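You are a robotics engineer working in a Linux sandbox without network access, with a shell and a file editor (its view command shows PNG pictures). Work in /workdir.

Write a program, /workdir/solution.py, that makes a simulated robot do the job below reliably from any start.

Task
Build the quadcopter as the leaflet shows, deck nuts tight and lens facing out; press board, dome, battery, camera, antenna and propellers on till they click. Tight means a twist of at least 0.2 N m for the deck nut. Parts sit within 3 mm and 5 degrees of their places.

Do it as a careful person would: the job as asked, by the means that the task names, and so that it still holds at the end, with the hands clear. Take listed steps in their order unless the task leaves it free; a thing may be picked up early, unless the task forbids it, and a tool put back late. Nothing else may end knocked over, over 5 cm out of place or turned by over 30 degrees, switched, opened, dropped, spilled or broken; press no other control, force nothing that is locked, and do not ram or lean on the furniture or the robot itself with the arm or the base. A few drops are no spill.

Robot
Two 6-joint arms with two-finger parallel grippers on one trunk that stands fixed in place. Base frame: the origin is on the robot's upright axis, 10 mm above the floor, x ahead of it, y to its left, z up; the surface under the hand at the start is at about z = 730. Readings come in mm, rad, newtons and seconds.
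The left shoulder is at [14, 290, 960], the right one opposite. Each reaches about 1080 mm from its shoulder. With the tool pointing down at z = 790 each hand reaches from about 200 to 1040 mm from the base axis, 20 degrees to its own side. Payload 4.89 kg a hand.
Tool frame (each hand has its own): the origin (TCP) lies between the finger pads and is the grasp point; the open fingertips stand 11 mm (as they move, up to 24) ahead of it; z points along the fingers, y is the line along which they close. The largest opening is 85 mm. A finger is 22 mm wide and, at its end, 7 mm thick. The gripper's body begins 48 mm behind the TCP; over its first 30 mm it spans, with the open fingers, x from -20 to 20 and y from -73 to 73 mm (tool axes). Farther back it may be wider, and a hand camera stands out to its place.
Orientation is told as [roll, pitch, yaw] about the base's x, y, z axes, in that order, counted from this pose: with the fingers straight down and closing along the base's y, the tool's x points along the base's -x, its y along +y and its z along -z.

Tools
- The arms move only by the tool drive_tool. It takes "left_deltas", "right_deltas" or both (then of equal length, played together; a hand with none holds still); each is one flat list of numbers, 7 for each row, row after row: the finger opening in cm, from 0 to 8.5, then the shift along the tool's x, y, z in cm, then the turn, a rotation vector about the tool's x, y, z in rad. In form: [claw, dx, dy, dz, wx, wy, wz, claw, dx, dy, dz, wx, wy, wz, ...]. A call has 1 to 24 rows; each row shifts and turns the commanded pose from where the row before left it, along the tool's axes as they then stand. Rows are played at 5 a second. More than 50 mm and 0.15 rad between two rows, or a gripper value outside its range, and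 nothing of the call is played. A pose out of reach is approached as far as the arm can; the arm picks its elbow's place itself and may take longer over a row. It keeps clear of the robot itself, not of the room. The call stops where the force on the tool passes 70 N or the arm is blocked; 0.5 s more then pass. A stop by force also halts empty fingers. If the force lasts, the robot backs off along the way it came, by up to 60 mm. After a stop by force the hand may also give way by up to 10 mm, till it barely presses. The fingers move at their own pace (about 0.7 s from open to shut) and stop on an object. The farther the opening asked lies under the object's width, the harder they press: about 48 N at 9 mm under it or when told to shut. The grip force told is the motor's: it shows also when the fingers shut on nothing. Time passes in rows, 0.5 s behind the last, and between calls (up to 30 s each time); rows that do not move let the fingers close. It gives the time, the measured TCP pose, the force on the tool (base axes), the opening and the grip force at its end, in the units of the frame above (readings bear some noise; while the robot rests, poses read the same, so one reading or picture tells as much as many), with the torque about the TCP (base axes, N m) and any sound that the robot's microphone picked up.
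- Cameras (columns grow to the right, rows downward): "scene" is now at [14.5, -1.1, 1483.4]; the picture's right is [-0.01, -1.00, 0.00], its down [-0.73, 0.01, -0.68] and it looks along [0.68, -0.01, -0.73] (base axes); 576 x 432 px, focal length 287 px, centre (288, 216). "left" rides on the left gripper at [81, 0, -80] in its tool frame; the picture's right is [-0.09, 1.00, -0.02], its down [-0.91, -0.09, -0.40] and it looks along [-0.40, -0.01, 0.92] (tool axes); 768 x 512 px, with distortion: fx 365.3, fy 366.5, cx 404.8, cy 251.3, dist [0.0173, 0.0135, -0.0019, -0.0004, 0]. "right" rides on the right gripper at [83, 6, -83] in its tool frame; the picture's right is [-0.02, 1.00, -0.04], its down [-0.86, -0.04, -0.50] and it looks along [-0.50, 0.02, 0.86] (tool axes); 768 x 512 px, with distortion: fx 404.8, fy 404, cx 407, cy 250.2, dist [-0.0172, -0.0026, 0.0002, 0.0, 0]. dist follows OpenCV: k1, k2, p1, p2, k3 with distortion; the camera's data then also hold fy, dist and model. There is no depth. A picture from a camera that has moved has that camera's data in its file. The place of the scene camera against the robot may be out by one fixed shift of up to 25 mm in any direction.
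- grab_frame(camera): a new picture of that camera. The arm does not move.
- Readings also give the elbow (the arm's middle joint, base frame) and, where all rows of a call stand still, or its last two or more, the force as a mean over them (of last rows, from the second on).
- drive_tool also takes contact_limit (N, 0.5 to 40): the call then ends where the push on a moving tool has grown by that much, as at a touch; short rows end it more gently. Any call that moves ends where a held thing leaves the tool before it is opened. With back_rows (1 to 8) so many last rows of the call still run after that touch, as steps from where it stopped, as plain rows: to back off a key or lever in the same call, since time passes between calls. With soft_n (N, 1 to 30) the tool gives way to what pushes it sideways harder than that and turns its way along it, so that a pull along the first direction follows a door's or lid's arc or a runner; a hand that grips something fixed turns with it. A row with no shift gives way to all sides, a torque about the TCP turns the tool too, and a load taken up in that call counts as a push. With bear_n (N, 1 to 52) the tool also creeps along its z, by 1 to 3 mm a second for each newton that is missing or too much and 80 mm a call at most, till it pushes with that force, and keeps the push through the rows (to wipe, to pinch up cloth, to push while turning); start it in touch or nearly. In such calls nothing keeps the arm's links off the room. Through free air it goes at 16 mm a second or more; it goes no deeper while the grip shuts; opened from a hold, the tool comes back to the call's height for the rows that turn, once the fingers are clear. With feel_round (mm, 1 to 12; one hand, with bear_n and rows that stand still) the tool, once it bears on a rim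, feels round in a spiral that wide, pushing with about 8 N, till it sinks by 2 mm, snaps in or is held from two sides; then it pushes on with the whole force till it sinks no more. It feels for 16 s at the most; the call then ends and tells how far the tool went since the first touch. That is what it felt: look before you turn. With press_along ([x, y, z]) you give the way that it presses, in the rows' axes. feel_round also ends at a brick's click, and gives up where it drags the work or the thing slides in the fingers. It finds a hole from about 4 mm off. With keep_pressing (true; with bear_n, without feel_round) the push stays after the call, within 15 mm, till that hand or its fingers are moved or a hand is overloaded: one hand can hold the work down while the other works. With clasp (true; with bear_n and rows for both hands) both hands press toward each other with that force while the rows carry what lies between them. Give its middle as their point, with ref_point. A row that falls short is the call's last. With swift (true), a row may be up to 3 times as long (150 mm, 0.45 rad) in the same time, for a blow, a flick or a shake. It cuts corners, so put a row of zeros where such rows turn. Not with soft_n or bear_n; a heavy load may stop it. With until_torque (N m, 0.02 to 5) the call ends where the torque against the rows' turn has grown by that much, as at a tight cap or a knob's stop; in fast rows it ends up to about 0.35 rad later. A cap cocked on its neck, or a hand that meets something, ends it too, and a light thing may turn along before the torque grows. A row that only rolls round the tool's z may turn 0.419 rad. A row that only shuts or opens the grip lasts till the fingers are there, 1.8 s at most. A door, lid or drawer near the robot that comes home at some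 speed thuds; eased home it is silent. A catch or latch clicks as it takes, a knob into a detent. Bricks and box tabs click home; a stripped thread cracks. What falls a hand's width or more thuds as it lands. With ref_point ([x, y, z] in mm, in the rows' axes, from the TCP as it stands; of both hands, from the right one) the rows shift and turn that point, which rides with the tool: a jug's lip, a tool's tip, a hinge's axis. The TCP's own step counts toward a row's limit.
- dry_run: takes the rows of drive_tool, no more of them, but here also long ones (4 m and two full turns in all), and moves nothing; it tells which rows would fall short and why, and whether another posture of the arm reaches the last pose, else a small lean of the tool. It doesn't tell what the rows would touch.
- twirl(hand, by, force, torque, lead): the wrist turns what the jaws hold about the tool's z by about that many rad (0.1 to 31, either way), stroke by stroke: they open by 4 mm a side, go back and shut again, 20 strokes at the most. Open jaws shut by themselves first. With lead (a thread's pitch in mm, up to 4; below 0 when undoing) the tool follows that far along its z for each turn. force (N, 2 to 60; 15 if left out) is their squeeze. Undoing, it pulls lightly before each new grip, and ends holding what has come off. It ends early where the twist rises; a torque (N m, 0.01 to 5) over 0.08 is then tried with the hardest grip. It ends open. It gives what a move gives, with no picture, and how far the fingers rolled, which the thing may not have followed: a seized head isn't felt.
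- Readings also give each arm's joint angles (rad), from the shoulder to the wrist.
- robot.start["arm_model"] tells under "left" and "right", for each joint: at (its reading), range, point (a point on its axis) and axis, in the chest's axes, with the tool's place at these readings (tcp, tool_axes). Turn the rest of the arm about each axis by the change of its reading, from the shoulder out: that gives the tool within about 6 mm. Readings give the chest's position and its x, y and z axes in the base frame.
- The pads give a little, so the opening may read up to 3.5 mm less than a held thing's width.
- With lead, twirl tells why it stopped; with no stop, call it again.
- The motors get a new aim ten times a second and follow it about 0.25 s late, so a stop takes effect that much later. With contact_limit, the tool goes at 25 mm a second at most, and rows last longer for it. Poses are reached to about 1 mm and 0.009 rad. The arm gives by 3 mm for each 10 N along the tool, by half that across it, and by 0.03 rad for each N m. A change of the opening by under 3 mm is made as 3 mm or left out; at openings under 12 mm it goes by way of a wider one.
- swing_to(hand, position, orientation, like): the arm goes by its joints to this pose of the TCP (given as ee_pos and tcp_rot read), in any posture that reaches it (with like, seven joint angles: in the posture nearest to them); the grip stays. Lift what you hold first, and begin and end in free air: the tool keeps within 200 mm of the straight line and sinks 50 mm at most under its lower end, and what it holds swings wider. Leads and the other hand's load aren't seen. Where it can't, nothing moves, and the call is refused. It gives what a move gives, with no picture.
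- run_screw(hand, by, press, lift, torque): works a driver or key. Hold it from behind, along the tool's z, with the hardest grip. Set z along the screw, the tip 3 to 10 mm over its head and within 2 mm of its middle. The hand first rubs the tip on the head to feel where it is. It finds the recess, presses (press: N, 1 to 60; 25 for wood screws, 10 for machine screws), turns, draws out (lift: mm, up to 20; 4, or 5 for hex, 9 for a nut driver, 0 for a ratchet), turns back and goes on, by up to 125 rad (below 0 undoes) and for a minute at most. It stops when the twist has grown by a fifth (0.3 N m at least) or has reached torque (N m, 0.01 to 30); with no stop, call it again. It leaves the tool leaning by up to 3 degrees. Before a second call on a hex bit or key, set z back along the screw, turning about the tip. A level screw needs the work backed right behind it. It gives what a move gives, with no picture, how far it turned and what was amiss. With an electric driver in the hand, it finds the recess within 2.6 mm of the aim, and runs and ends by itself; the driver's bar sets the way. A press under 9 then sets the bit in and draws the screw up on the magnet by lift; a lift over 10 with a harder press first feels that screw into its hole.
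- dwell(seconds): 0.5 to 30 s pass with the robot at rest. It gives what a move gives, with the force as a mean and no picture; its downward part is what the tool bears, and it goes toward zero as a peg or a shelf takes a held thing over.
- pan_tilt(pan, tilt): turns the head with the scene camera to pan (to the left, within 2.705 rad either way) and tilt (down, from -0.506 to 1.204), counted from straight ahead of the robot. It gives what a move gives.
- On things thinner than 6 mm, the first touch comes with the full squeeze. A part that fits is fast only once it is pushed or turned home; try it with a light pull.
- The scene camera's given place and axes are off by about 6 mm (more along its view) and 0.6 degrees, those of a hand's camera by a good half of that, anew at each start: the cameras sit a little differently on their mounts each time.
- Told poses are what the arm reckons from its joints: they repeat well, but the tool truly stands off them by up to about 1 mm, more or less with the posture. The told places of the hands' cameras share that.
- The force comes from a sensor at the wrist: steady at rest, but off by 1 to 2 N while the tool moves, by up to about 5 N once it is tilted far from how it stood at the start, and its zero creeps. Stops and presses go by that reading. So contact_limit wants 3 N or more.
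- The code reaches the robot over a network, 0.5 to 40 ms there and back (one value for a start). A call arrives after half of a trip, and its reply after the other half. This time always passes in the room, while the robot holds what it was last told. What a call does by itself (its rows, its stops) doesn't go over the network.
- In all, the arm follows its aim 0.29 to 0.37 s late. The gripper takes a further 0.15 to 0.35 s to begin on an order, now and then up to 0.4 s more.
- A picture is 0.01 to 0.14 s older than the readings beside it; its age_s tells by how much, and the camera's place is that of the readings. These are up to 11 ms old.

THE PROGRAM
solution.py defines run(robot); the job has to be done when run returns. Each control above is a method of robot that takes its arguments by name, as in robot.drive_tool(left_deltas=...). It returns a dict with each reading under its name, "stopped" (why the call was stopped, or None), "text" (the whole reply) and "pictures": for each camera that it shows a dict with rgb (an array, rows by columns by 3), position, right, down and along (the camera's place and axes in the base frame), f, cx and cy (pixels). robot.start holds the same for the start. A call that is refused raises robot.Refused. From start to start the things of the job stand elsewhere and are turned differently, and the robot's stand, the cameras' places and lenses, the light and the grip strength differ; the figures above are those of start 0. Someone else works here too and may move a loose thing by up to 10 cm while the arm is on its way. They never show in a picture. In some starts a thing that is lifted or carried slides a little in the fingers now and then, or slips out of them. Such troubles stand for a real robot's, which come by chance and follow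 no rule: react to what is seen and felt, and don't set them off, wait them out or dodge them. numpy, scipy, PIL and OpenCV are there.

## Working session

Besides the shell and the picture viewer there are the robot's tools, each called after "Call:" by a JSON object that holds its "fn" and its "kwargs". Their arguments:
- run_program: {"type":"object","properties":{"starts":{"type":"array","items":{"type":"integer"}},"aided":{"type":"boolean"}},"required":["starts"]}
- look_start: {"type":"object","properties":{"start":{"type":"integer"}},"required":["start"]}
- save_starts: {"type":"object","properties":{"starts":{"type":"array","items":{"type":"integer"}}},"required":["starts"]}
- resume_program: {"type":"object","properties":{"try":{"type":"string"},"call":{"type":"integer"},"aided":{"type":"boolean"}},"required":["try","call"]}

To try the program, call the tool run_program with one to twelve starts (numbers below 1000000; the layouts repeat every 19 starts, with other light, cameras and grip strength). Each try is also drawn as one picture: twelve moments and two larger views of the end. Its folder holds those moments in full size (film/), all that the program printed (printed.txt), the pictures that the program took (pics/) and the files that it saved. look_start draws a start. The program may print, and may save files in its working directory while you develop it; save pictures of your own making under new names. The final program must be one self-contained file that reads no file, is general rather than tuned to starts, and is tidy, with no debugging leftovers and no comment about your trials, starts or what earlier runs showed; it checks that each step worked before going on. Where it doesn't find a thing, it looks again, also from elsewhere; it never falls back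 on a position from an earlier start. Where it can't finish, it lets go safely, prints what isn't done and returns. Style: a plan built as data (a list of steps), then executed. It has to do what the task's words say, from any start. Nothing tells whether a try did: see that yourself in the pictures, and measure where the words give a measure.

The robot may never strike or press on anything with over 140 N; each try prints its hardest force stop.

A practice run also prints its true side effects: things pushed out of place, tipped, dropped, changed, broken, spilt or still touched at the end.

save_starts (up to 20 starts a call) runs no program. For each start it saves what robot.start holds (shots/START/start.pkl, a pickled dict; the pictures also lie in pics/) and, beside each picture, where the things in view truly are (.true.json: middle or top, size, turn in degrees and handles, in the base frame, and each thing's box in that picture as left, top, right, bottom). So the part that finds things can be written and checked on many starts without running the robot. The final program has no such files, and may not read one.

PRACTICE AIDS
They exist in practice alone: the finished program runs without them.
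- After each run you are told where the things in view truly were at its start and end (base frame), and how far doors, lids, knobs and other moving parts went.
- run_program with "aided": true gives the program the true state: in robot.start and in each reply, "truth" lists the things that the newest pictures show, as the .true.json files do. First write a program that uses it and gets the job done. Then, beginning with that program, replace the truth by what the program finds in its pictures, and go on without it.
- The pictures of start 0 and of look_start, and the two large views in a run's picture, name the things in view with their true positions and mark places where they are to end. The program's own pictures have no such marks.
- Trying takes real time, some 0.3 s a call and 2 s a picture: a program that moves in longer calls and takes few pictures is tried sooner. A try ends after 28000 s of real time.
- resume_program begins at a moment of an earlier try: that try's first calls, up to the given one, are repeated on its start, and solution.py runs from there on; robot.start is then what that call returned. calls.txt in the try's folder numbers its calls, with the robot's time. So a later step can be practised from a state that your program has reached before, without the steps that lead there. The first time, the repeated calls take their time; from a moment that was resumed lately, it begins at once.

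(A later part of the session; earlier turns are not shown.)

```bash
cd /workdir && wc -l src/* && cat src/a_geom.py src/b_parts.py
```

```text
   178 src/a_geom.py
   137 src/b_parts.py
   213 src/c_view.py
    73 src/d_table.py
   300 src/e_find.py
   163 src/e_hunt.py
   251 src/f_hand.py
   479 src/g_handle.py
   451 src/h_build.py
    68 src/i_plan.py
  2313 total
import itertools
from collections import Counter
from dataclasses import dataclass, field, replace
from functools import cache

import cv2
import numpy as np
from scipy.spatial import ConvexHull
from scipy.spatial.transform import Rotation

# ----------------------------------------------------------------------------
# Poses: 4 x 4 matrices, in mm and rad
# ----------------------------------------------------------------------------


def shift(x=0.0, y=0.0, z=0.0):
    pose = np.eye(4)
    pose[:3, 3] = x, y, z
    return pose


def turn(x=0.0, y=0.0, z=0.0):
    pose = np.eye(4)
    pose[:3, :3] = cv2.Rodrigues(np.array([x, y, z], float))[0]
    return pose


def nudge(six):
    """The pose for a shift and a rotation vector."""
    return shift(*six[:3]) @ turn(*six[3:6])


def inverse(pose):
    back = np.eye(4)
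    back[:3, :3] = pose[:3, :3].T
    back[:3, 3] = -back[:3, :3] @ pose[:3, 3]
    return back


def apply(pose, points):
    return np.asarray(points, float) @ pose[:3, :3].T + pose[:3, 3]


def rotvec(pose):
    return Rotation.from_matrix(pose[:3, :3]).as_rotvec()


def apart(a, b):
    """Distance and angle between two poses."""
    step = inverse(a) @ b
    return norm(step[:3, 3]), norm(rotvec(step))


def heading(pose):
    return float(np.arctan2(pose[1, 0], pose[0, 0]))


def tilt(pose):
    return float(np.arccos(np.clip(pose[2, 2], -1, 1)))


def wrap(angle):
    return (angle + np.pi) % (2 * np.pi) - np.pi


def norm(vector):
    return np.linalg.norm(vector, axis=-1)


def unit(vector):
    return vector / np.maximum(norm(vector), 1e-9)[..., None]


def swivel(a, b):
    """The rotation vector that turns one direction into another."""
    return unit(np.cross(a, b)) * np.arctan2(norm(np.cross(a, b)), a @ b)


# ----------------------------------------------------------------------------
# Shapes: unions of convex solids, with points sampled along their edges
# ----------------------------------------------------------------------------


def ring(radius, z=0.0, at=(0.0, 0.0), sides=24):
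    angle = np.arange(sides) * 2 * np.pi / sides
    return np.c_[at[0] + radius * np.cos(angle), at[1] + radius * np.sin(angle), np.full(sides, z)]


def bore(radius, z, at=(0.0, 0.0)):
    """A ring that faces down."""
    return ring(radius, z, at, 12)[::-1]


def oblong(half_x, half_y, z=0.0, at=(0.0, 0.0)):
    return np.array([[at[0] + i * half_x, at[1] + j * half_y, z] for i, j in ((1, 1), (-1, 1), (-1, -1), (1, -1))])


def lathe(profile, at=(0.0, 0.0), sides=24):
    return np.vstack([ring(radius, z, at, sides) for radius, z in profile])


def slab(outline, bottom, top):
    return np.array([[x, y, z] for z in (bottom, top) for x, y in outline])


def block(half_x, half_y, bottom, top, at=(0.0, 0.0), bevel=0.0):
    if not bevel:
        return np.vstack([oblong(half_x, half_y, z, at) for z in (bottom, top)])
    faces = [oblong(half_x - bevel, half_y - bevel, z, at) for z in (bottom, top)]
    for z in (bottom + bevel, top - bevel):
        faces += [oblong(half_x, half_y - bevel, z, at), oblong(half_x - bevel, half_y, z, at)]
    return np.vstack(faces)


def mirrored(outline):
    return list(outline) + [(x, -y) for x, y in outline]


class Shape:
    """Convex solids (each given by its corners), marks (closed outlines, anticlockwise, on a face or inside
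    a clear solid) and dim solids, whose edges do not show in pictures."""

    def __init__(self, solids, marks=(), dim=(), scale=1.0, pitch=1.5):
        self.solids = [scale * np.asarray(corners, float) for corners in [*solids, *dim]]
        self.corners = np.vstack(self.solids + [scale * np.asarray(mark, float) for mark in marks])
        edges, planes, first = [], [], 0
        for index, corners in enumerate(self.solids):
            hull = ConvexHull(corners)
            planes.append(np.unique(hull.equations.round(4), axis=0))
            for face, neighbours in enumerate(hull.neighbors):
                for opposite, other in enumerate(neighbours):
                    left, right = hull.equations[face, :3], hull.equations[other, :3]
                    if face < other and left @ right < 0.9995:
                        a, b = np.delete(hull.simplices[face], opposite) + first
                        edges.append((a, b, left, right, left @ right < 0.8, index))
            first += len(corners)
        for index, mark in enumerate(marks, len(self.solids)):
            normal = unit(np.cross(mark[1] - mark[0], mark[2] - mark[1]))
            edges += [(first + k, first + (k + 1) % len(mark), normal, normal, True, index) for k in range(len(mark))]
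            first += len(mark)
        a, b, left, right, sharp, owner = (np.array(column) for column in zip(*edges))
        count = np.maximum(1, np.round(norm(self.corners[a] - self.corners[b]) / pitch)).astype(int)
        edge = np.repeat(np.arange(len(count)), count)
        self.ends = a[edge], b[edge], np.concatenate([(np.arange(n) + 0.5) / n for n in count])[:, None]
        span = self.corners[b[edge]] - self.corners[a[edge]]
        self.points = self.corners[a[edge]] + self.ends[2] * span
        self.tangents = unit(span)
        self.weights = np.sqrt(norm(span) / count[edge] / pitch)
        self.left, self.right, self.sharp, self.owner = left[edge], right[edge], sharp[edge], owner[edge]
        self.shown = (self.owner < len(solids)) | (self.owner >= len(self.solids))
        self.planes = np.vstack(planes)
        self.firsts = np.cumsum([0] + [len(p) for p in planes[:-1]])
        self.inner = (self.owner >= len(self.solids)) & (self.distance(self.points) < -0.3)
        self.hull = self.corners[ConvexHull(self.corners).vertices]
        self.middle = (self.corners.min(0) + self.corners.max(0)) / 2
        self.radius = float(norm(self.corners - self.middle).max())

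    def hides(self, points, eye, swell):
        """Which points lie behind the shape, grown by swell, as seen from the eye (all in its own axes)."""
        normals = self.planes[:, :3].T.astype(np.float32)
        height = points.astype(np.float32) @ normals + (self.planes[:, 3] - swell).astype(np.float32)
        rate = (eye - points).astype(np.float32) @ normals
        crossing = -height / np.where(np.abs(rate) < 1e-6, 1e-6, rate)
        enters = np.maximum.reduceat(np.where(rate < 0, crossing, 0), self.firsts, axis=1)
        leaves = np.minimum.reduceat(np.where(rate < 0, 1, crossing), self.firsts, axis=1)
        return (np.maximum(enters, 0) < leaves).any(axis=1)

    def distance(self, points):
        """How far the points lie outside the shape, at least."""
        height = points @ self.planes[:, :3].T + self.planes[:, 3]
        return np.maximum.reduceat(height, self.firsts, axis=1).min(axis=1)

    def seen_edges(self, eye):
        """Indices of the sampled points on creases and outlines that the eye sees."""
        sight = eye - self.points
        left, right = (sight * self.left).sum(1) > 0, (sight * self.right).sum(1) > 0
        index = np.flatnonzero(self.shown & ((left != right) | (self.sharp & left)))
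        return index[self.inner[index] | ~self.hides(self.points[index], eye, -0.12)]


# ----------------------------------------------------------------------------
# The kit at its nominal size; each part's axes stand upright as it sits when fitted
# ----------------------------------------------------------------------------

SIGNS = (1, -1)
CORNERS = tuple(itertools.product(SIGNS, SIGNS))
FRAME_TOP, ARM_TOP, DECK_TOP, BOSS_TOP, MOTOR_TOP = 14.0, 22.0, 27.0, 31.0, 38.2
HOLES_RADIUS, MOTOR_RADIUS = 30.5, 110.0
STUD_X, CAMERA_X, BATTERY_X, ANTENNA_X = 39.0, 68.0, -69.0, -95.0


def post(radius, bottom, top, at):
    return lathe([(radius, bottom), (radius, top - 0.9), (radius - 0.7, top)], at, 12)


def hole(radius, top, x=0.0):
    return ring(radius, top, (x, 0), 12), bore(radius, 0, (x, 0))


def frame_solids():
    side = [(82, 16), (50, 35), (-85, 35), (-104, 9)]
    outline = side + [(x, -y) for x, y in side[::-1]]
    top = FRAME_TOP
    solids = [post(2.4, top, top + 7.5, np.array(corner) * radius / np.sqrt(2)) for radius in (23, 38) for corner in CORNERS]
    solids += [post(2.3, top, top + 18.5, (sign * STUD_X, 0)) for sign in SIGNS] + [post(3, top, top + 8, (ANTENNA_X, 0))]
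    for x, half_x, half_y in ((CAMERA_X, 11.9, 11.9), (BATTERY_X, 13.9, 29.9)):
        for sign in SIGNS:
            solids.append(block(0.95, half_y + 0.95, top, top + 4.8, (x + sign * half_x, 0)))
            solids.append(block(half_x + 0.95, 0.95, top, top + 4.8, (x, sign * half_y)))
    marks = [oblong(3.7, 2.2, top + 0.1, (x, sign * 5)) for x in (CAMERA_X, BATTERY_X) for sign in SIGNS]
    return solids, marks + [slab(outline, top, top)[:8]], [slab(outline, 0, top)]


def arm_solids():
    motor = (MOTOR_RADIUS - HOLES_RADIUS, 0)
    solids = [slab(mirrored([(-14.5, 8.05), (motor[0], 8.05)]), 0, 8), lathe([(14, 0), (14, 8)], motor, 32),
              lathe([(11.95, 9.4), (11.95, 23.2), (11, 24.2)], motor, 32), post(2, 24.2, 32, motor)]
    marks = [*hole(2.7, 8, 7.5), *hole(2.7, 8, -7.5), oblong(22, 2.65, 8.3, (47.5, 0))]
    return solids, marks, [lathe([(5.5, -14), (7.2, 0)], motor, 12), lathe([(10.7, 8), (10.7, 9.4)], motor, 12)]


def plate_solids():
    outline = [(i * (39 + 12 * np.cos(t)), j * (16 + 12 * np.sin(t))) for i, j in CORNERS for t in np.linspace(0, np.pi / 2, 5)]
    solids = [slab(outline, 0, 5), lathe([(21.7, 5), (21.7, 8), (20.7, 9)], sides=40)]
    solids += [post(1.5, 9, 15, 10 * np.array(corner)) for corner in CORNERS]
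    return solids, [*hole(2.75, 5, STUD_X), *hole(2.75, 5, -STUD_X)], []


def nut_solids():
    return [lathe([(10.05, 5), (10.05, 14)], sides=40), lathe([(6, 0), (6, 5)])], hole(2.7, 14), []


def board_solids():
    feet = [lathe([(4, 0), (4, 7)], 10 * np.array(corner), 16) for corner in CORNERS]
    return feet, [oblong(14, 14, 8.6)], [block(14, 14, 7, 8.6), block(4.2, 4.2, 8.6, 10.8)]


def dome_solids():
    shell = lathe([(24.9, 0), (24.9, 16), (21.7, 25.3), (17.3, 29.1), (12, 31.7), (1, 34)], sides=40)
    return [shell], [ring(22.05, 0.4, sides=40), ring(20.25, 23.75, sides=40), ring(0.85, 34), ring(22.05, sides=40)[::-1]], []


def battery_solids():
    return [block(28.05, 12.05, 0, 21, bevel=2)], [oblong(22, 8.9, 21)], []


def camera_solids():
    lens = apply(shift(z=13) @ turn(y=np.pi / 2), lathe([(6, 10), (6, 19)], sides=20))
    return [block(10, 10, 0, 22, bevel=1.5), lens], [], []


def antenna_solids():
    return [lathe([(7.55, 0), (7.55, 8.6)], sides=6), lathe([(7.3, 8.6), (6.3, 14.5), (5.5, 17)]),
            lathe([(6.3, 10), (6.3, 29.9), (4, 34)])], [bore(3.2, 0)], []


def propeller_solids(hand):
    blade = []
    for x, half in ((7.6, 3.9), (18.3, 7.1), (28.5, 7.6), (38.7, 5.8), (44.9, 3)):
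        pitch = hand * (0.625 - 0.0098 * x)
        blade += [(x, sign * half * np.cos(pitch), 5 + sign * half * np.sin(pitch)) for sign in SIGNS]
        blade += [(x, 0, 5 + sign * 0.8) for sign in SIGNS]
    hub = lathe([(7.95, 0), (7.95, 10.1), (6.65, 13.3), (3.6, 15.4), (0.3, 16)])
    return [hub] + [apply(turn(z=angle), blade) for angle in (0, np.pi)], [bore(2.3, 0)], []


def tipped(*degrees):
    """Orientations, each tipped about x and y by a pair of angles."""
    return tuple(turn(x=np.radians(x)) @ turn(y=np.radians(y)) for x, y in degrees)


@dataclass(frozen=True, eq=False)
class Kind:
    name: str
    solids: tuple
    count: int
    folds: int  # it looks alike so many times in a turn about its z; 0 if it is round
    crisp: float  # its usual edge score
    tint: tuple  # hue, tolerance and least saturation of the patch by which it is spotted; empty if it is grey
    patch: tuple  # that patch's middle (x, z) in the part's axes, its area and its share of the part's outline
    grips: tuple  # from above: the fingertips' x and z, the width between them, and the hand's turn in degrees
    pinches: tuple  # from any side: their middle's x and z, their width, and the axis along which the fingers close
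    rests: tuple = tipped((0, 0))  # how it lies on the bare table
    leans: tuple = ()  # how it may lie on other things


RED, YELLOW, ORANGE, GOLD = (355, 22, 0.22), (56, 14, 0.25), (24, 14, 0.35), (38, 16, 0.35)
GREEN, BLUE, PURPLE = (140, 45, 0.15), (222, 24, 0.25), (280, 35, 0.1)
ALL_ROUND = range(0, 180, 30)
X, Y, Z, ROUND = range(4)
FRAME = Kind("frame", frame_solids(), 1, 1, 0.42, (), (-11, 7, 13500, 0.9), ((-8, 3, 70, 0),),
             ((-8, 7, 70, Y), (-76, 7, 70, Y)))
RED_ARM = Kind("red arm", arm_solids(), 2, 1, 0.56, RED, (79.5, 23, 550, 0.15), ((12, 1, 16, 0),),
               ((0, 4, 16, Y), (24, 4, 16, Y), (48, 4, 16, Y), (45, 4, 8, Z), (79.5, 19, 24, ROUND)), tipped((0, -8.9)), tipped((0, 0)))
YELLOW_ARM = replace(RED_ARM, name="yellow arm", tint=YELLOW)
PLATE = Kind("deck plate", plate_solids(), 1, 2, 0.5, GREEN, (0, 5, 6000, 0.9), ((0, 0.8, 56, 0),),
             ((0, 2.5, 56, Y), (25, 2.5, 56, Y), (-25, 2.5, 56, Y), (0, 8.2, 43.4, ROUND)),
             leans=tipped((0, 12), (0, -12), (14, 0), (-14, 0)))
NUT = Kind("deck nut", nut_solids(), 2, 0, 0.58, (), (0, 8, 800, 0.9),
           tuple((0, 4, 20, angle) for angle in ALL_ROUND), ((0, 10, 20, ROUND),))
BOARD = Kind("board", board_solids(), 1, 1, 0.45, PURPLE, (0, 8, 800, 0.6),
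             ((0, 1.5, 28, 0), (0, 1.5, 28, 90)), ((0, 6, 28, X), (0, 6, 28, Y)))
DOME = Kind("dome", dome_solids(), 1, 0, 0.38, (), (0, 12, 3000, 0.9),
            tuple((0, 4, 50, angle) for angle in ALL_ROUND), ((0, 10, 50, ROUND),))
BATTERY = Kind("battery", battery_solids(), 1, 2, 0.6, BLUE, (0, 14, 1900, 0.7),
               ((0, 7, 56, 90),), ((0, 13, 56, X), (0, 13, 24, Y)))
CAMERA = Kind("camera", camera_solids(), 1, 1, 0.52, ORANGE, (0, 14, 650, 0.8), ((0, 7, 20, 0),), ((0, 14, 20, Y), (4.5, 13, 29, X)))
ANTENNA = Kind("antenna", antenna_solids(), 1, 6, 0.54, GOLD, (0, 4.3, 170, 0.2),
               tuple((0, 17, 12.6, angle) for angle in ALL_ROUND), ((0, 24, 12.6, ROUND), (0, 4, 14, ROUND), (0, 17, 34, Z)),
               tipped((0, 0), (0, 94)))
RED_PROPELLER = Kind("red propeller", propeller_solids(1), 2, 2, 0.64, RED, (0, 7, 1100, 0.9),
                     ((0, 1, 16, 0),), ((0, 6, 16, Y), (0, 8, 16, Z), (27, 5, 14, Y), (-27, 5, 14, Y)))
YELLOW_PROPELLER = replace(RED_PROPELLER, name="yellow propeller", solids=propeller_solids(-1), tint=YELLOW)
ARMS = (RED_ARM, YELLOW_ARM)
LOOSE = (PLATE, *ARMS, RED_PROPELLER, YELLOW_PROPELLER, BATTERY, CAMERA, BOARD, NUT, DOME, ANTENNA)
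```

```bash
cd /workdir && cat src/e_find.py src/e_hunt.py
```

```text
# ----------------------------------------------------------------------------
# Finding the frame in uncalibrated pictures, and calibrating a camera on it
# ----------------------------------------------------------------------------


def levelled(pose, z=None):
    return shift(*pose[:2, 3], pose[2, 3] if z is None else z) @ turn(z=heading(pose))


@cache
def sized_frame(scale):
    return Shape(*frame_solids(), scale)


def size_up(view, pose, span, swing):
    """The frame's edge score, scale and pose as they appear in one picture."""
    def fit(scale, near, *search):
        place = align([view], sized_frame(scale), near, *search)
        return edge_score([view], sized_frame(scale), place), scale, place

    _, scale, pose = best(fit(scale, pose, span, 2.5, swing) for scale in np.arange(84, 110, 3) / 100)
    _, scale, pose = best(fit(round(scale + step / 100, 2), pose, 3, 0.75, 0.03) for step in range(-3, 4))
    pose = refine([view], [(sized_frame(scale), pose)], (3, 3, 3, 0.01, 0.01, 0.05))
    return edge_score([view], sized_frame(scale), pose), scale, pose


def best(fits):
    return max(fits, key=lambda fit: fit[0], default=None)


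def in_sight(views, shape, pose, share=0.9):
    """The views that show most of a body, the nearest first."""
    points = apply(pose, shape.points[::1 + len(shape.points) // 60])
    return sorted((view for view in views if view.sees(points).mean() >= share), key=lambda view: norm(view.eye - points.mean(0)))


def spot_frame(views, z):
    """The frame's rough pose, or None: it is a long grey thing with bare mat around it."""
    sheets = [Sheet(view, z) for view in views]
    seen = np.maximum(sum(sheet.seen for sheet in sheets), 1).astype(np.float32)
    bare = [morph(sheet.bare, cv2.MORPH_OPEN, 14) for sheet in sheets]
    grey = sum(sheet.seen & ~free & (sheet.saturation < 0.25) for sheet, free in zip(sheets, bare)) / seen
    bare = sum(bare) / seen
    offsets = GRID[:131, :131] - GRID[65, 65]
    angles, likeness = np.arange(18) * np.pi / 18, []
    for angle in angles:
        along, across = np.moveaxis(np.abs(offsets @ turn(z=angle)[:2, :2]), 2, 0)
        outside = np.maximum(along - 90, across - 33)
        zones = (grey, outside < 0), (bare, (outside > 10) & (outside < 30))
        likeness.append(sum(cv2.filter2D(layer, -1, zone / zone.sum()) for layer, zone in zones))
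    likeness = np.array(likeness)
    for _ in range(5):
        k, row, column = np.unravel_index(likeness.argmax(), likeness.shape)
        likeness[:, norm(GRID - GRID[row, column]) < 30] = 0
        middle = shift(*GRID[row, column], z) @ turn(z=angles[k])
        found = best(size_up(view, middle @ turn(z=angle) @ shift(11), 28, 0.2)
                     for view in in_sight(views, sized_frame(1.0), middle, 0.75)[:3] for angle in (0, np.pi))
        dbg("frame fit", found and found[0])  #DBG
        if found and found[0] > 0.3:
            return levelled(found[2])
    return None


def calibrate(views, pose):
    """From one camera's pictures of the frame: the correction of the camera's told pose, the frame's pose,
    the kit's scale and the worst picture's edge score."""
    _, scales, placed = zip(*(size_up(view, pose, 25, 0.06) for view in views))
    shapes = [sized_frame(scale) for scale in scales]
    spread = np.array([4, 4, 4, 0.01, 0.01, 0.01, 20, 20, 20, 0.0005, 0.0005, 0.2, 0.1])
    guess = np.zeros(13)
    for reach, slack in ((2, 20), (4, 1.5), (3, 1), (2, 0.6), (2, 0.6), (1.5, 0.5)):
        matches = [Match.find(view, shape, place, reach) for view, shape, place in zip(views, shapes, placed)]
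        if not all(matches):
            return np.eye(4), pose, 1.0, 0.0

        def misses(trial):
            moved, correction = pose @ nudge(trial[6:12]), nudge(trial)
            return np.concatenate([match.misses(apply(moved, match.points * (1 + trial[12]) / scale), match.view.told @ correction)
                                   for match, scale in zip(matches, scales)])

        guess = gauss_newton(misses, 0.3 * np.concatenate([match.weights for match in matches]), guess, spread, slack)
        scale, place = 1 + guess[12], pose @ nudge(guess[6:12])
        scales, shapes, placed = zip(*[(scale, Shape(*frame_solids(), scale), place)] * len(views))
        for view in views:
            view.pose = view.told @ nudge(guess)
    return nudge(guess), place, scale, min(edge_score([view], shapes[0], place) for view in views)


# ----------------------------------------------------------------------------
# What lies where
# ----------------------------------------------------------------------------

CLUTTER_HEIGHT, BOX_HEIGHT, WALL_HEIGHT = 42.0, 60.0, 280.0
WALL_SLOPE = 0.2  # the leaflet stands recede with height
SURE, CLEAR, FAIR, FAINT = 0.8, 0.72, 0.55, 0.38  # edge scores, as shares of a kind's usual one
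RESTING = (8, 8, 0.001, 1e-5, 1e-5, 0.2)  # how far a pose may be off its guess
LEANING = (8, 8, 2, 0.05, 0.05, 0.2)
UP = np.array([0.0, 0.0, 1.0])


@dataclass(eq=False)
class Part:
    kind: Kind
    shape: Shape
    pose: np.ndarray
    rests: bool = True  # on the bare table, so that its height and tilt are known
    score: float = 1.0

    @property
    def middle(self):
        return apply(self.pose, self.shape.middle)

    @property
    def upright(self):
        return self.rests and tilt(self.pose) < 1

    def body(self, swell=0.5):
        return self.shape, self.pose, swell

    def distance(self, points):
        return self.shape.distance(apply(inverse(self.pose), points))


class Table:
    """The mat, the things on it that are not of the kit, and the kit's parts."""

    def __init__(self, z, scale):
        self.z, self.scale = z, scale
        self.shapes = {kind: Shape(*kind.solids, scale) for kind in (FRAME, *LOOSE)}
        self.parts = []
        self.mat = np.zeros(GRID.shape[:2], bool)
        self.wall = self.clutter = self.boxes = distances(self.mat)

    def rested(self, kind, pose):
        """The pose, raised or lowered till the part touches the table."""
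        return shift(z=self.z - apply(pose, self.shapes[kind].corners)[:, 2].min()) @ pose

    def patch_of(self, kind):
        return self.scale * np.array([kind.patch[0], 0, kind.patch[1]])

    def around(self, place, *but, reach=130):
        return [part for part in self.parts if part not in but and norm(part.middle[:2] - place[:2]) < reach + part.shape.radius]

    def covered(self, sheet, margin, parts=None):
        """The cells that parts, by default all known ones, hide in a picture."""
        layer = np.zeros(self.mat.shape, np.uint8)
        for part in self.parts if parts is None else parts:
            for solid in part.shape.solids:
                corners = apply(part.pose, solid)
                paint(layer, np.vstack([corners, sheet.behind(corners)]) if margin else sheet.behind(corners))
        return morph(layer, cv2.MORPH_DILATE, margin)

    def outline(self, sheets):
        """Find the mat's extent, and the wall of leaflet stands behind it."""
        seen = sum(sheet.seen for sheet in sheets)
        bare = morph(sum(sheet.bare for sheet in sheets) > 0.5 * seen, cv2.MORPH_CLOSE, 4)
        free = morph(bare | (sum(self.covered(sheet, 14) & sheet.seen for sheet in sheets) > 0.4 * seen), cv2.MORPH_OPEN, 20)
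        behind = ~np.maximum.accumulate(free[::-1], axis=0)[::-1] & (GRID[..., 0] > 760)
        self.mat = paint(np.zeros(self.mat.shape, np.uint8), GRID[morph(bare, cv2.MORPH_OPEN, 20)]) > 0
        self.wall = distances(morph(behind & (self.mat[GRID[:, 0, 0] > 760].any(0) | (seen == 0)), cv2.MORPH_CLOSE, 50))

    def chart(self, sheets):
        """Mark what is neither bare mat nor a known part."""
        bare = sum(sheet.bare for sheet in sheets)
        unknown = [sheet.marked & ~self.covered(sheet, 8) for sheet in sheets]
        purple = sum(sheet.tinted(*PURPLE) & marked for sheet, marked in zip(sheets, unknown))
        self.clutter = distances(morph(morph((sum(unknown) > bare) & self.mat, cv2.MORPH_OPEN, 4), cv2.MORPH_CLOSE, 6))
        self.boxes = distances(morph(purple > bare, cv2.MORPH_OPEN, 16))

    def room(self, points):
        """How far each point stays from the things that are not of the kit."""
        height, places = points[:, 2] - self.z, np.clip(cells(points), 0, np.array(self.mat.shape[::-1]) - 1)
        wall = np.maximum(sample(self.wall, places) + WALL_SLOPE * height, height - WALL_HEIGHT)
        things = [np.maximum(sample(layer, places), height - top) for layer, top in ((self.clutter, CLUTTER_HEIGHT), (self.boxes, BOX_HEIGHT))]
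        return np.min([wall / 3, *things], axis=0)

    def seeds(self, kind, sheet):
        """Places in a picture where an unknown thing has about the colour and size of this kind."""
        _, height, area, _ = kind.patch
        if kind.tint:
            mask = morph(morph(sheet.tinted(*kind.tint), cv2.MORPH_CLOSE, 6) & ~self.covered(sheet, 2), cv2.MORPH_OPEN, 2)
        else:
            mask = sheet.seen & self.mat & ~morph(sheet.bare, cv2.MORPH_OPEN, 10) & ~self.covered(sheet, 4)
            mask = morph(mask & ~morph(sheet.saturation > 0.2, cv2.MORPH_DILATE, 2), cv2.MORPH_OPEN, 0.2 * area ** 0.5)
        places = [sheet.place(patch, height) for patch in patches(mask, 0.3 * area, 2.6 * area)]
        near = (morph(self.mat, cv2.MORPH_DILATE, 6) & (self.wall > -60)).astype(np.float32)
        return [place for place in places if sample(near, cells(place)[None])[0] > 0.5]

    def leads(self, kinds, sheets):
        """Places where parts of these kinds may lie, from the likeliest on."""
        hints = [place for kind in set(kinds) for sheet in sheets for place in self.seeds(kind, sheet)]
        hints += 3 * [GRID[patch].mean(0) for patch in patches(self.clutter < 0, 100, 8000)]
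        leads = []
        while hints:
            near = max((norm(hints - place) < 12 for place in hints), key=np.sum)
            leads.append(np.array(hints)[near].mean(0))
            hints = [place for place in hints if near.sum() > 1 and norm(place - leads[-1]) > 60]
        return leads

    def guesses(self, kind, place, rests):
        """Poses in which the kind's patch lies at a place, each with the range of turns that it stands for."""
        for rest in rests:
            folds = kind.folds if abs(rest[2, 2]) > 0.9 else 1
            count = max(1, 12 // folds) if folds else 1
            for k in range(count):
                pose = shift(*place) @ turn(z=k * np.pi / 6) @ rest @ shift(*-self.patch_of(kind))
                yield self.rested(kind, pose), np.pi / 12 * (folds > 0)

    def settle(self, part, views):
        """The part with its pose refined; if it lies about as it would on the bare table, it is taken to lie just so."""
        others = [other.body() for other in self.around(part.middle)]
        pose, rests, free = part.pose, False, not part.rests or (part.kind.leans and len(views) > 2)
        if free:
            pose = refine(views, [(part.shape, pose)], LEANING, others=others)
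        lean = min((swivel(pose[:3, :3] @ rest[2, :3], UP) for rest in part.kind.rests), key=norm)
        resting = self.rested(part.kind, about(pivot_of(part.shape, pose), [0, 0, 0, *lean]) @ pose)
        if not free or norm(apply(resting, part.shape.corners) - apply(pose, part.shape.corners)).max() < 2.5:
            pose, rests = refine(views, [(part.shape, resting)], RESTING, others=others), True
        if part.kind is BOARD and len(views) > 2:
            pose = pose @ self.lettering(pose, views)
        return replace(part, pose=pose, rests=rests, score=edge_score(views, part.shape, pose, others) / part.kind.crisp)

    def lettering(self, pose, views):
        """The quarter turns that point the board's x at its lettering; its print is then palest toward -y."""
        spots = self.scale * lathe([(radius, 8.6) for radius in range(7, 13)], sides=60)
        colours = [sample(view.rgb, view.project(apply(pose, spots))) + 1 for view in views]
        x, y, _ = min((colour[:, 1] / colour[:, 2] for colour in colours), key=np.mean) @ spots
        dbg("lettering", np.degrees(np.arctan2(x, -y)), np.hypot(x, y))  #DBG
        return turn(z=np.pi / 2 * round(np.arctan2(x, -y) / (np.pi / 2)))

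    def follow(self, part, views, span=5.0, swing=0.06, least=FAIR):
        """Update a part's pose from new pictures. False if they do not show it near where it was."""
        self.parts.remove(part)
        others = [other.body() for other in self.around(part.middle)]
        pose = align(views, part.shape, part.pose, span, 1.5 + span / 50, swing, others) if span > 5 else part.pose
        found = self.settle(replace(part, pose=align(views, part.shape, pose, min(span, 5), 1, 0.06, others)), views)
        self.parts.append(part)
        dbg("follow", part.kind.name, found.score, P6(inverse(part.pose) @ found.pose), found.rests)  #DBG
        if found.score > least:
            part.pose, part.rests = found.pose, found.rests
        return found.score > least

    def shows(self, view, part):
        """False if a part is in full sight and yet the picture has no trace of it."""
        others = [other.body() for other in self.around(part.middle, part)]
        return len(view.edges_of(part.shape, part.pose, others)) < 40 or edge_score([view], part.shape, part.pose, others) > 0.1

    def likeness(self, part, sheets):
        """The part's score, lessened where its outline lacks its colours or lies over bare mat."""
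        outlines = np.array([self.covered(sheet, 0, [part]) & sheet.seen for sheet in sheets])

        def share(masks):
            return max(1, (outlines & list(masks)).sum()) / max(1, outlines.sum())

        tint, usual = part.kind.tint, part.kind.patch[3]
        greyish = usual < 0.5 or not tint
        hidden = greyish and apply(part.pose, self.patch_of(part.kind))[2] < part.middle[2] - 3
        tinted = share(sheet.tinted(*tint) for sheet in sheets) / usual if tint and not hidden else 1
        grey = share(sheet.saturation < 0.2 for sheet in sheets) if greyish else 1
        bare = share(morph(sheet.bare, cv2.MORPH_OPEN, 14) for sheet in sheets)
        part.why = round(tinted, 2), round(grey, 2), round(bare, 2)  #DBG
        return float(part.score * min(1.0, 2.2 * tinted, 2.2 / tinted, 2.8 * grey ** 2) - 2 * max(0.0, bare - 0.15))

    def identify(self, kind, place, sheets):
        """The part of this kind that fits the pictures best near a place."""
        shape = self.shapes[kind]
        around = np.vstack([ring(share * shape.radius, self.z + 10, place, 8) for share in (0.3, 0.9, 1.5)])
        sheets = sorted(sheets, key=lambda sheet: norm(sheet.view.eye - around[0]) * (4 - 3 * sheet.view.sees(around).mean()))[:3]
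        views = [sheet.view for sheet in sheets]
        poses = [align(views[:2], shape, pose, 12, 2, swing) for pose, swing in self.guesses(kind, place, kind.rests + kind.leans)]
        poses = sorted(poses, key=lambda pose: -edge_score(views, shape, pose))[:3]
        fits = [self.settle(Part(kind, shape, align(views, shape, pose, 2, 0.7, 0.04)), views) for pose in poses]
        return max((replace(part, score=self.likeness(part, sheets)) for part in fits), key=lambda part: part.score)

    def spot(self, wanted, sheets):
        """Add parts of the wanted kinds (one entry for each part) that the pictures show: sure fits first, then fair ones."""
        wanted, fair = list(wanted), []

        def admit(part):
            if part.kind in wanted and all(norm(part.middle - other.middle) > 14 for other in self.parts):
                wanted.remove(part.kind)
                self.parts.append(part)

        for kind in dict.fromkeys(wanted):
            seeds = [place for sheet in sheets for place in self.seeds(kind, sheet)]
            for _ in range(12):
                if not seeds or kind not in wanted:
                    break
                near = max((norm(seeds - place) < 9 for place in seeds), key=np.sum)
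                part = self.identify(kind, np.array(seeds)[near].mean(0), sheets)
                CANDS.append(part)  #DBG
                seeds = list(np.array(seeds)[~near])
                if part.score > SURE:
                    admit(part)
                elif part.score > FAIR:
                    fair.append(part)
        for part in sorted(fair, key=lambda part: -part.score):
            admit(part)


# ----------------------------------------------------------------------------
# Hunting for a part that may lie any way up, on or under other things
# ----------------------------------------------------------------------------

DIRECTIONS = 8
FLIPS = Rotation.create_group("O")


def distance_maps(size, pixels, angles):
    """For each direction, every pixel's distance to the nearest given one whose edge normal points about that way."""
    maps = np.ones((DIRECTIONS, *size), np.uint8)
    for k in range(DIRECTIONS):
        columns, rows = pixels[np.cos(2 * (angles - k * np.pi / DIRECTIONS)) > 0.72].round().astype(int).T
        maps[k, rows, columns] = 0
    return np.array([cv2.distanceTransform(layer, cv2.DIST_L2, 3) for layer in maps])


def direction_of(angles):
    return np.round(angles * DIRECTIONS / np.pi).astype(int) % DIRECTIONS


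@cache
def aspects(shape):
    """Directions all round a shape; for each, some edge points that are seen from there, and their relative number."""
    height = np.linspace(-1, 1, 240)
    angle = 2.4 * np.arange(240)
    directions = np.c_[np.sqrt(1 - height ** 2)[:, None] * np.c_[np.cos(angle), np.sin(angle)], height]
    seen = [shape.seen_edges(shape.middle + 220 * direction) for direction in directions]
    counts = np.sqrt([len(index) for index in seen])
    return directions, np.array([index[np.arange(36) * len(index) // 36] for index in seen]), counts / counts.mean()


@cache
def facets(shape):
    """The turns that lay a shape on each face of its hull, and each face's share of the surface."""
    hull = ConvexHull(shape.corners)
    a, b, c = shape.corners[hull.simplices.T]
    areas = norm(np.cross(b - a, c - a))
    return Rotation.from_rotvec([swivel(normal + 1e-4, -UP) for normal in hull.equations[:, :3]]), areas / areas.sum()


def depths(shape, turns):
    """How far a shape reaches below its middle, for each turn."""
    return -(np.float32(turns.as_matrix()[:, 2]) @ np.float32(shape.hull - shape.middle).T).min(1)


class Hunt:
    """Close pictures of one place, and their edges that the known parts do not account for."""

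    def __init__(self, table, views, place, snags=()):
        self.table, self.views, self.snags = table, views, snags
        self.sheets = [Sheet(view, table.z) for view in views]
        self.near = table.around(place, reach=200)
        self.others = [part.body() for part in self.near]
        self.rim = -distances(table.mat)  # how far a cell lies inside the table's wooden rim
        self.maps = [self.unexplained(sheet) for sheet in self.sheets]
        steps = np.arange(-132, 133, 4.0)
        self.space = np.stack(np.meshgrid(place[0] + steps, place[1] + steps, table.z + np.arange(4, 84, 4)), -1).reshape(-1, 3)
        self.random = np.random.default_rng(0)

    def unexplained(self, sheet):
        view = sheet.view
        cosine, sine = np.moveaxis(view.edge_field(0), 2, 0)
        rows, columns = np.nonzero((np.hypot(cosine, sine) > 0.55) & (cv2.resize(view.open_sight(), cosine.shape[::-1]) > 0.99))
        angles = np.arctan2(sine, cosine)[rows, columns] / 2
        places = [cells(sheet.behind(view.eye + 200 * view.rays(np.c_[columns - along * np.sin(angles), rows + along * np.cos(angles)])))
                  for along in (0, 40)]
        rim, further = (sample(self.rim, place) for place in places)
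        new = (sample(self.table.boxes, places[0]) > 4) & (rim > np.where(np.abs(further - rim) > 3, -40, 4))
        if self.others:
            pixels, normals = np.hstack([view.trace(shape, pose, view.edges_of(shape, pose)) for shape, pose, _ in self.others])
            new &= distance_maps(cosine.shape, pixels, np.arctan2(normals[:, 1], normals[:, 0]))[direction_of(angles), rows, columns] > 3.5
        return distance_maps(cosine.shape, np.c_[columns, rows][new], angles[new])

    def votes(self, kind):
        """For each point of the space, how likely the kind's patch lies there, and how likely any of its body."""
        blur, edges, colour = max(6.0, 0.3 * kind.patch[2] ** 0.5), [], []
        inland = np.minimum(self.rim, self.table.boxes) > 4
        for sheet, maps in zip(self.sheets, self.maps):
            grey = sheet.seen & ~sheet.bare & (sheet.saturation < 0.25)
            tinted, pale = sheet.tinted(*kind.tint) if kind.tint else grey, grey & (sheet.light > 1.2)
            layers = np.float32(np.dstack([tinted, tinted if kind.tint and kind.patch[3] > 0.5 else pale]) & inland[..., None])
            colour.append(sample(cv2.GaussianBlur(layers, (0, 0), blur / CELL), cells(sheet.behind(self.space))))
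            edges.append(sample(cv2.GaussianBlur(np.float32(maps.min(0) < 2), (0, 0), 2 * blur), sheet.view.project(self.space)))
        votes = (np.sqrt(edges).mean(0)[:, None] * np.sqrt(colour).mean(0) ** 2).astype(float) ** 4 + 1e-30
        return (votes / votes.sum(0)).T

    def merits(self, shape, turns, middles, slack):
        """How well the shape's edges lie on unexplained ones, for many poses at once."""
        directions, templates, weights = aspects(shape)
        backs, total = turns.as_matrix().transpose(0, 2, 1), 0
        for view, maps in zip(self.views, self.maps):
            aspect = (turns.apply(view.eye - middles, inverse=True) @ directions.T).argmax(1)
            points = (shape.points - shape.middle)[templates[aspect]] @ backs + middles[:, None]
            pixels = view.project(points)
            along = view.project(points + 0.1 * shape.tangents[templates[aspect]] @ backs) - pixels
            columns, rows = np.moveaxis(np.clip(pixels.round(), 0, np.array(maps.shape[:0:-1]) - 1).astype(int), 2, 0)
            misses = maps[direction_of(np.arctan2(along[..., 0], -along[..., 1])), rows, columns]
            total = total + weights[aspect] * np.maximum(0, 1 - misses / slack).mean(1)
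        return total / len(self.views) - 0.02 * np.maximum(0, self.table.z + depths(shape, turns) - middles[:, 2])

    def scatter(self, kind, shape, count=12000):
        """Random turns and middles near the likely places: two in three rest on the table, the others lie anyhow."""
        random, (rests, shares) = self.random, facets(shape)
        resting = random.random(count) < 2 / 3
        anyhow = Rotation.from_rotvec(random.normal(0, 0.2, (count, 3))) * FLIPS[random.integers(24, size=count)]
        turns = np.where(resting[:, None], random.choice(rests.as_rotvec(), count, p=shares), anyhow.as_rotvec())
        turns = Rotation.from_rotvec(UP * random.uniform(-np.pi, np.pi, (count, 1))) * Rotation.from_rotvec(turns)
        places = np.vstack([random.choice(self.space, count // 2, p=votes) for votes in self.votes(kind)])
        anchors = np.vstack([np.tile(self.table.patch_of(kind), (count // 2, 1)), random.choice(shape.points, (2, count // 2)).mean(0)])
        middles = places + turns.apply(shape.middle - anchors)
        middles[resting, 2] = self.table.z + depths(shape, turns)[resting]
        return turns, middles

    def breed(self, kind, shape):
        """Likely poses: of many random ones the best are varied, less and less, and thinned out."""
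        random, (turns, middles) = self.random, self.scatter(kind, shape)
        merits = self.merits(shape, turns, middles, 14)
        for count, step in zip((300, 200, 120, 80, 50, 30, 20, 12, 6), (4, 3.5, 3, 2.5, 2, 1.5, 1, 0.7, 0.5)):
            parents = np.repeat(self.fittest(kind, turns, middles, merits, count), 2400 // count)
            changes = random.normal(0, step, (2400, 6)) * (np.diff(parents, prepend=-1) == 0)[:, None] * random.uniform(0.3, 1.2, (2400, 1))
            flipped = changes.any(1) & (random.random(2400) < 0.2)
            flips = Rotation.from_rotvec(FLIPS.as_rotvec()[random.integers(24, size=2400)] * flipped[:, None])
            turns, middles = Rotation.from_rotvec(changes[:, 3:] / shape.radius * 1.5) * turns[parents] * flips, middles[parents] + changes[:, :3]
            merits = self.merits(shape, turns, middles, 2 + 2.5 * step)
            chosen = merits.reshape(count, -1).argmax(1) + np.arange(count) * (2400 // count)
            turns, middles, merits = turns[chosen], middles[chosen], merits[chosen]
        return [nudge(np.r_[middle, spin]) @ shift(*-shape.middle) for middle, spin in zip(middles, turns.as_rotvec())]

    @staticmethod
    def fittest(kind, turns, middles, merits, count):
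        """Indices of the best poses; one that is much like a better one counts for less."""
        order = np.argsort(-merits)[:600]
        axes = turns[order].as_matrix()
        traits = np.c_[middles[order] / 12, axes[:, :, 2] * 2, axes[:, :, 0] * 2 * (kind.folds == 1)]
        rivals = np.tril(norm(traits[:, None] - traits) < 1, -1).sum(1)
        return order[np.argsort(-merits[order] / (1 + rivals) ** 0.4)[:count]]

    def judge(self, kind, shape, pose):
        """The part fitted to the pictures near a pose, and its merit.
        It scores less if it floats, sinks into things or lies where the fingers have sought it in vain."""
        pose = refine(self.views, [(shape, pose)], (3, 3, 3, 0.15, 0.15, 0.15), others=self.others)
        points = apply(pose, shape.points)
        gap = min(points[:, 2].min() - self.table.z, *(other.distance(points).min() for other in self.near),
                  np.median(sample(self.rim, cells(points))) + 16, np.median(sample(self.table.boxes, cells(points))) - 3)
        score = edge_score(self.views, shape, pose, self.others) / kind.crisp - np.interp(gap, (-8, -1.5, 1, 3), (1, 0, 0, 0.12))
        part = Part(kind, shape, pose, False, score)
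        misses = sum(part.distance(snag[None, :3, 3])[0] < 28 for snag in self.snags)
        part.score = self.table.likeness(part, self.sheets) - 0.07 * min(misses, 3)
        return part.score * sum(len(view.edges_of(shape, pose, self.others)) for view in self.views) ** 0.25, part

    def find(self, kind, shape):
        """The best fit of a part, or None if there is no fair one."""
        fits = []
        for attempt in range(4):
            fits += [self.judge(kind, shape, pose) for pose in self.breed(kind, shape)]
            part = best(fits)[1]
            if attempt and part.score > SURE:
                break
        dbg("HUNT", kind.name, part.middle, [(round(m, 2), round(p.score, 2), round(np.degrees(tilt(p.pose)))) for m, p in sorted(fits, key=lambda f: -f[0])[:8]])  #DBG
        return part if part.score > FAIR else None
```

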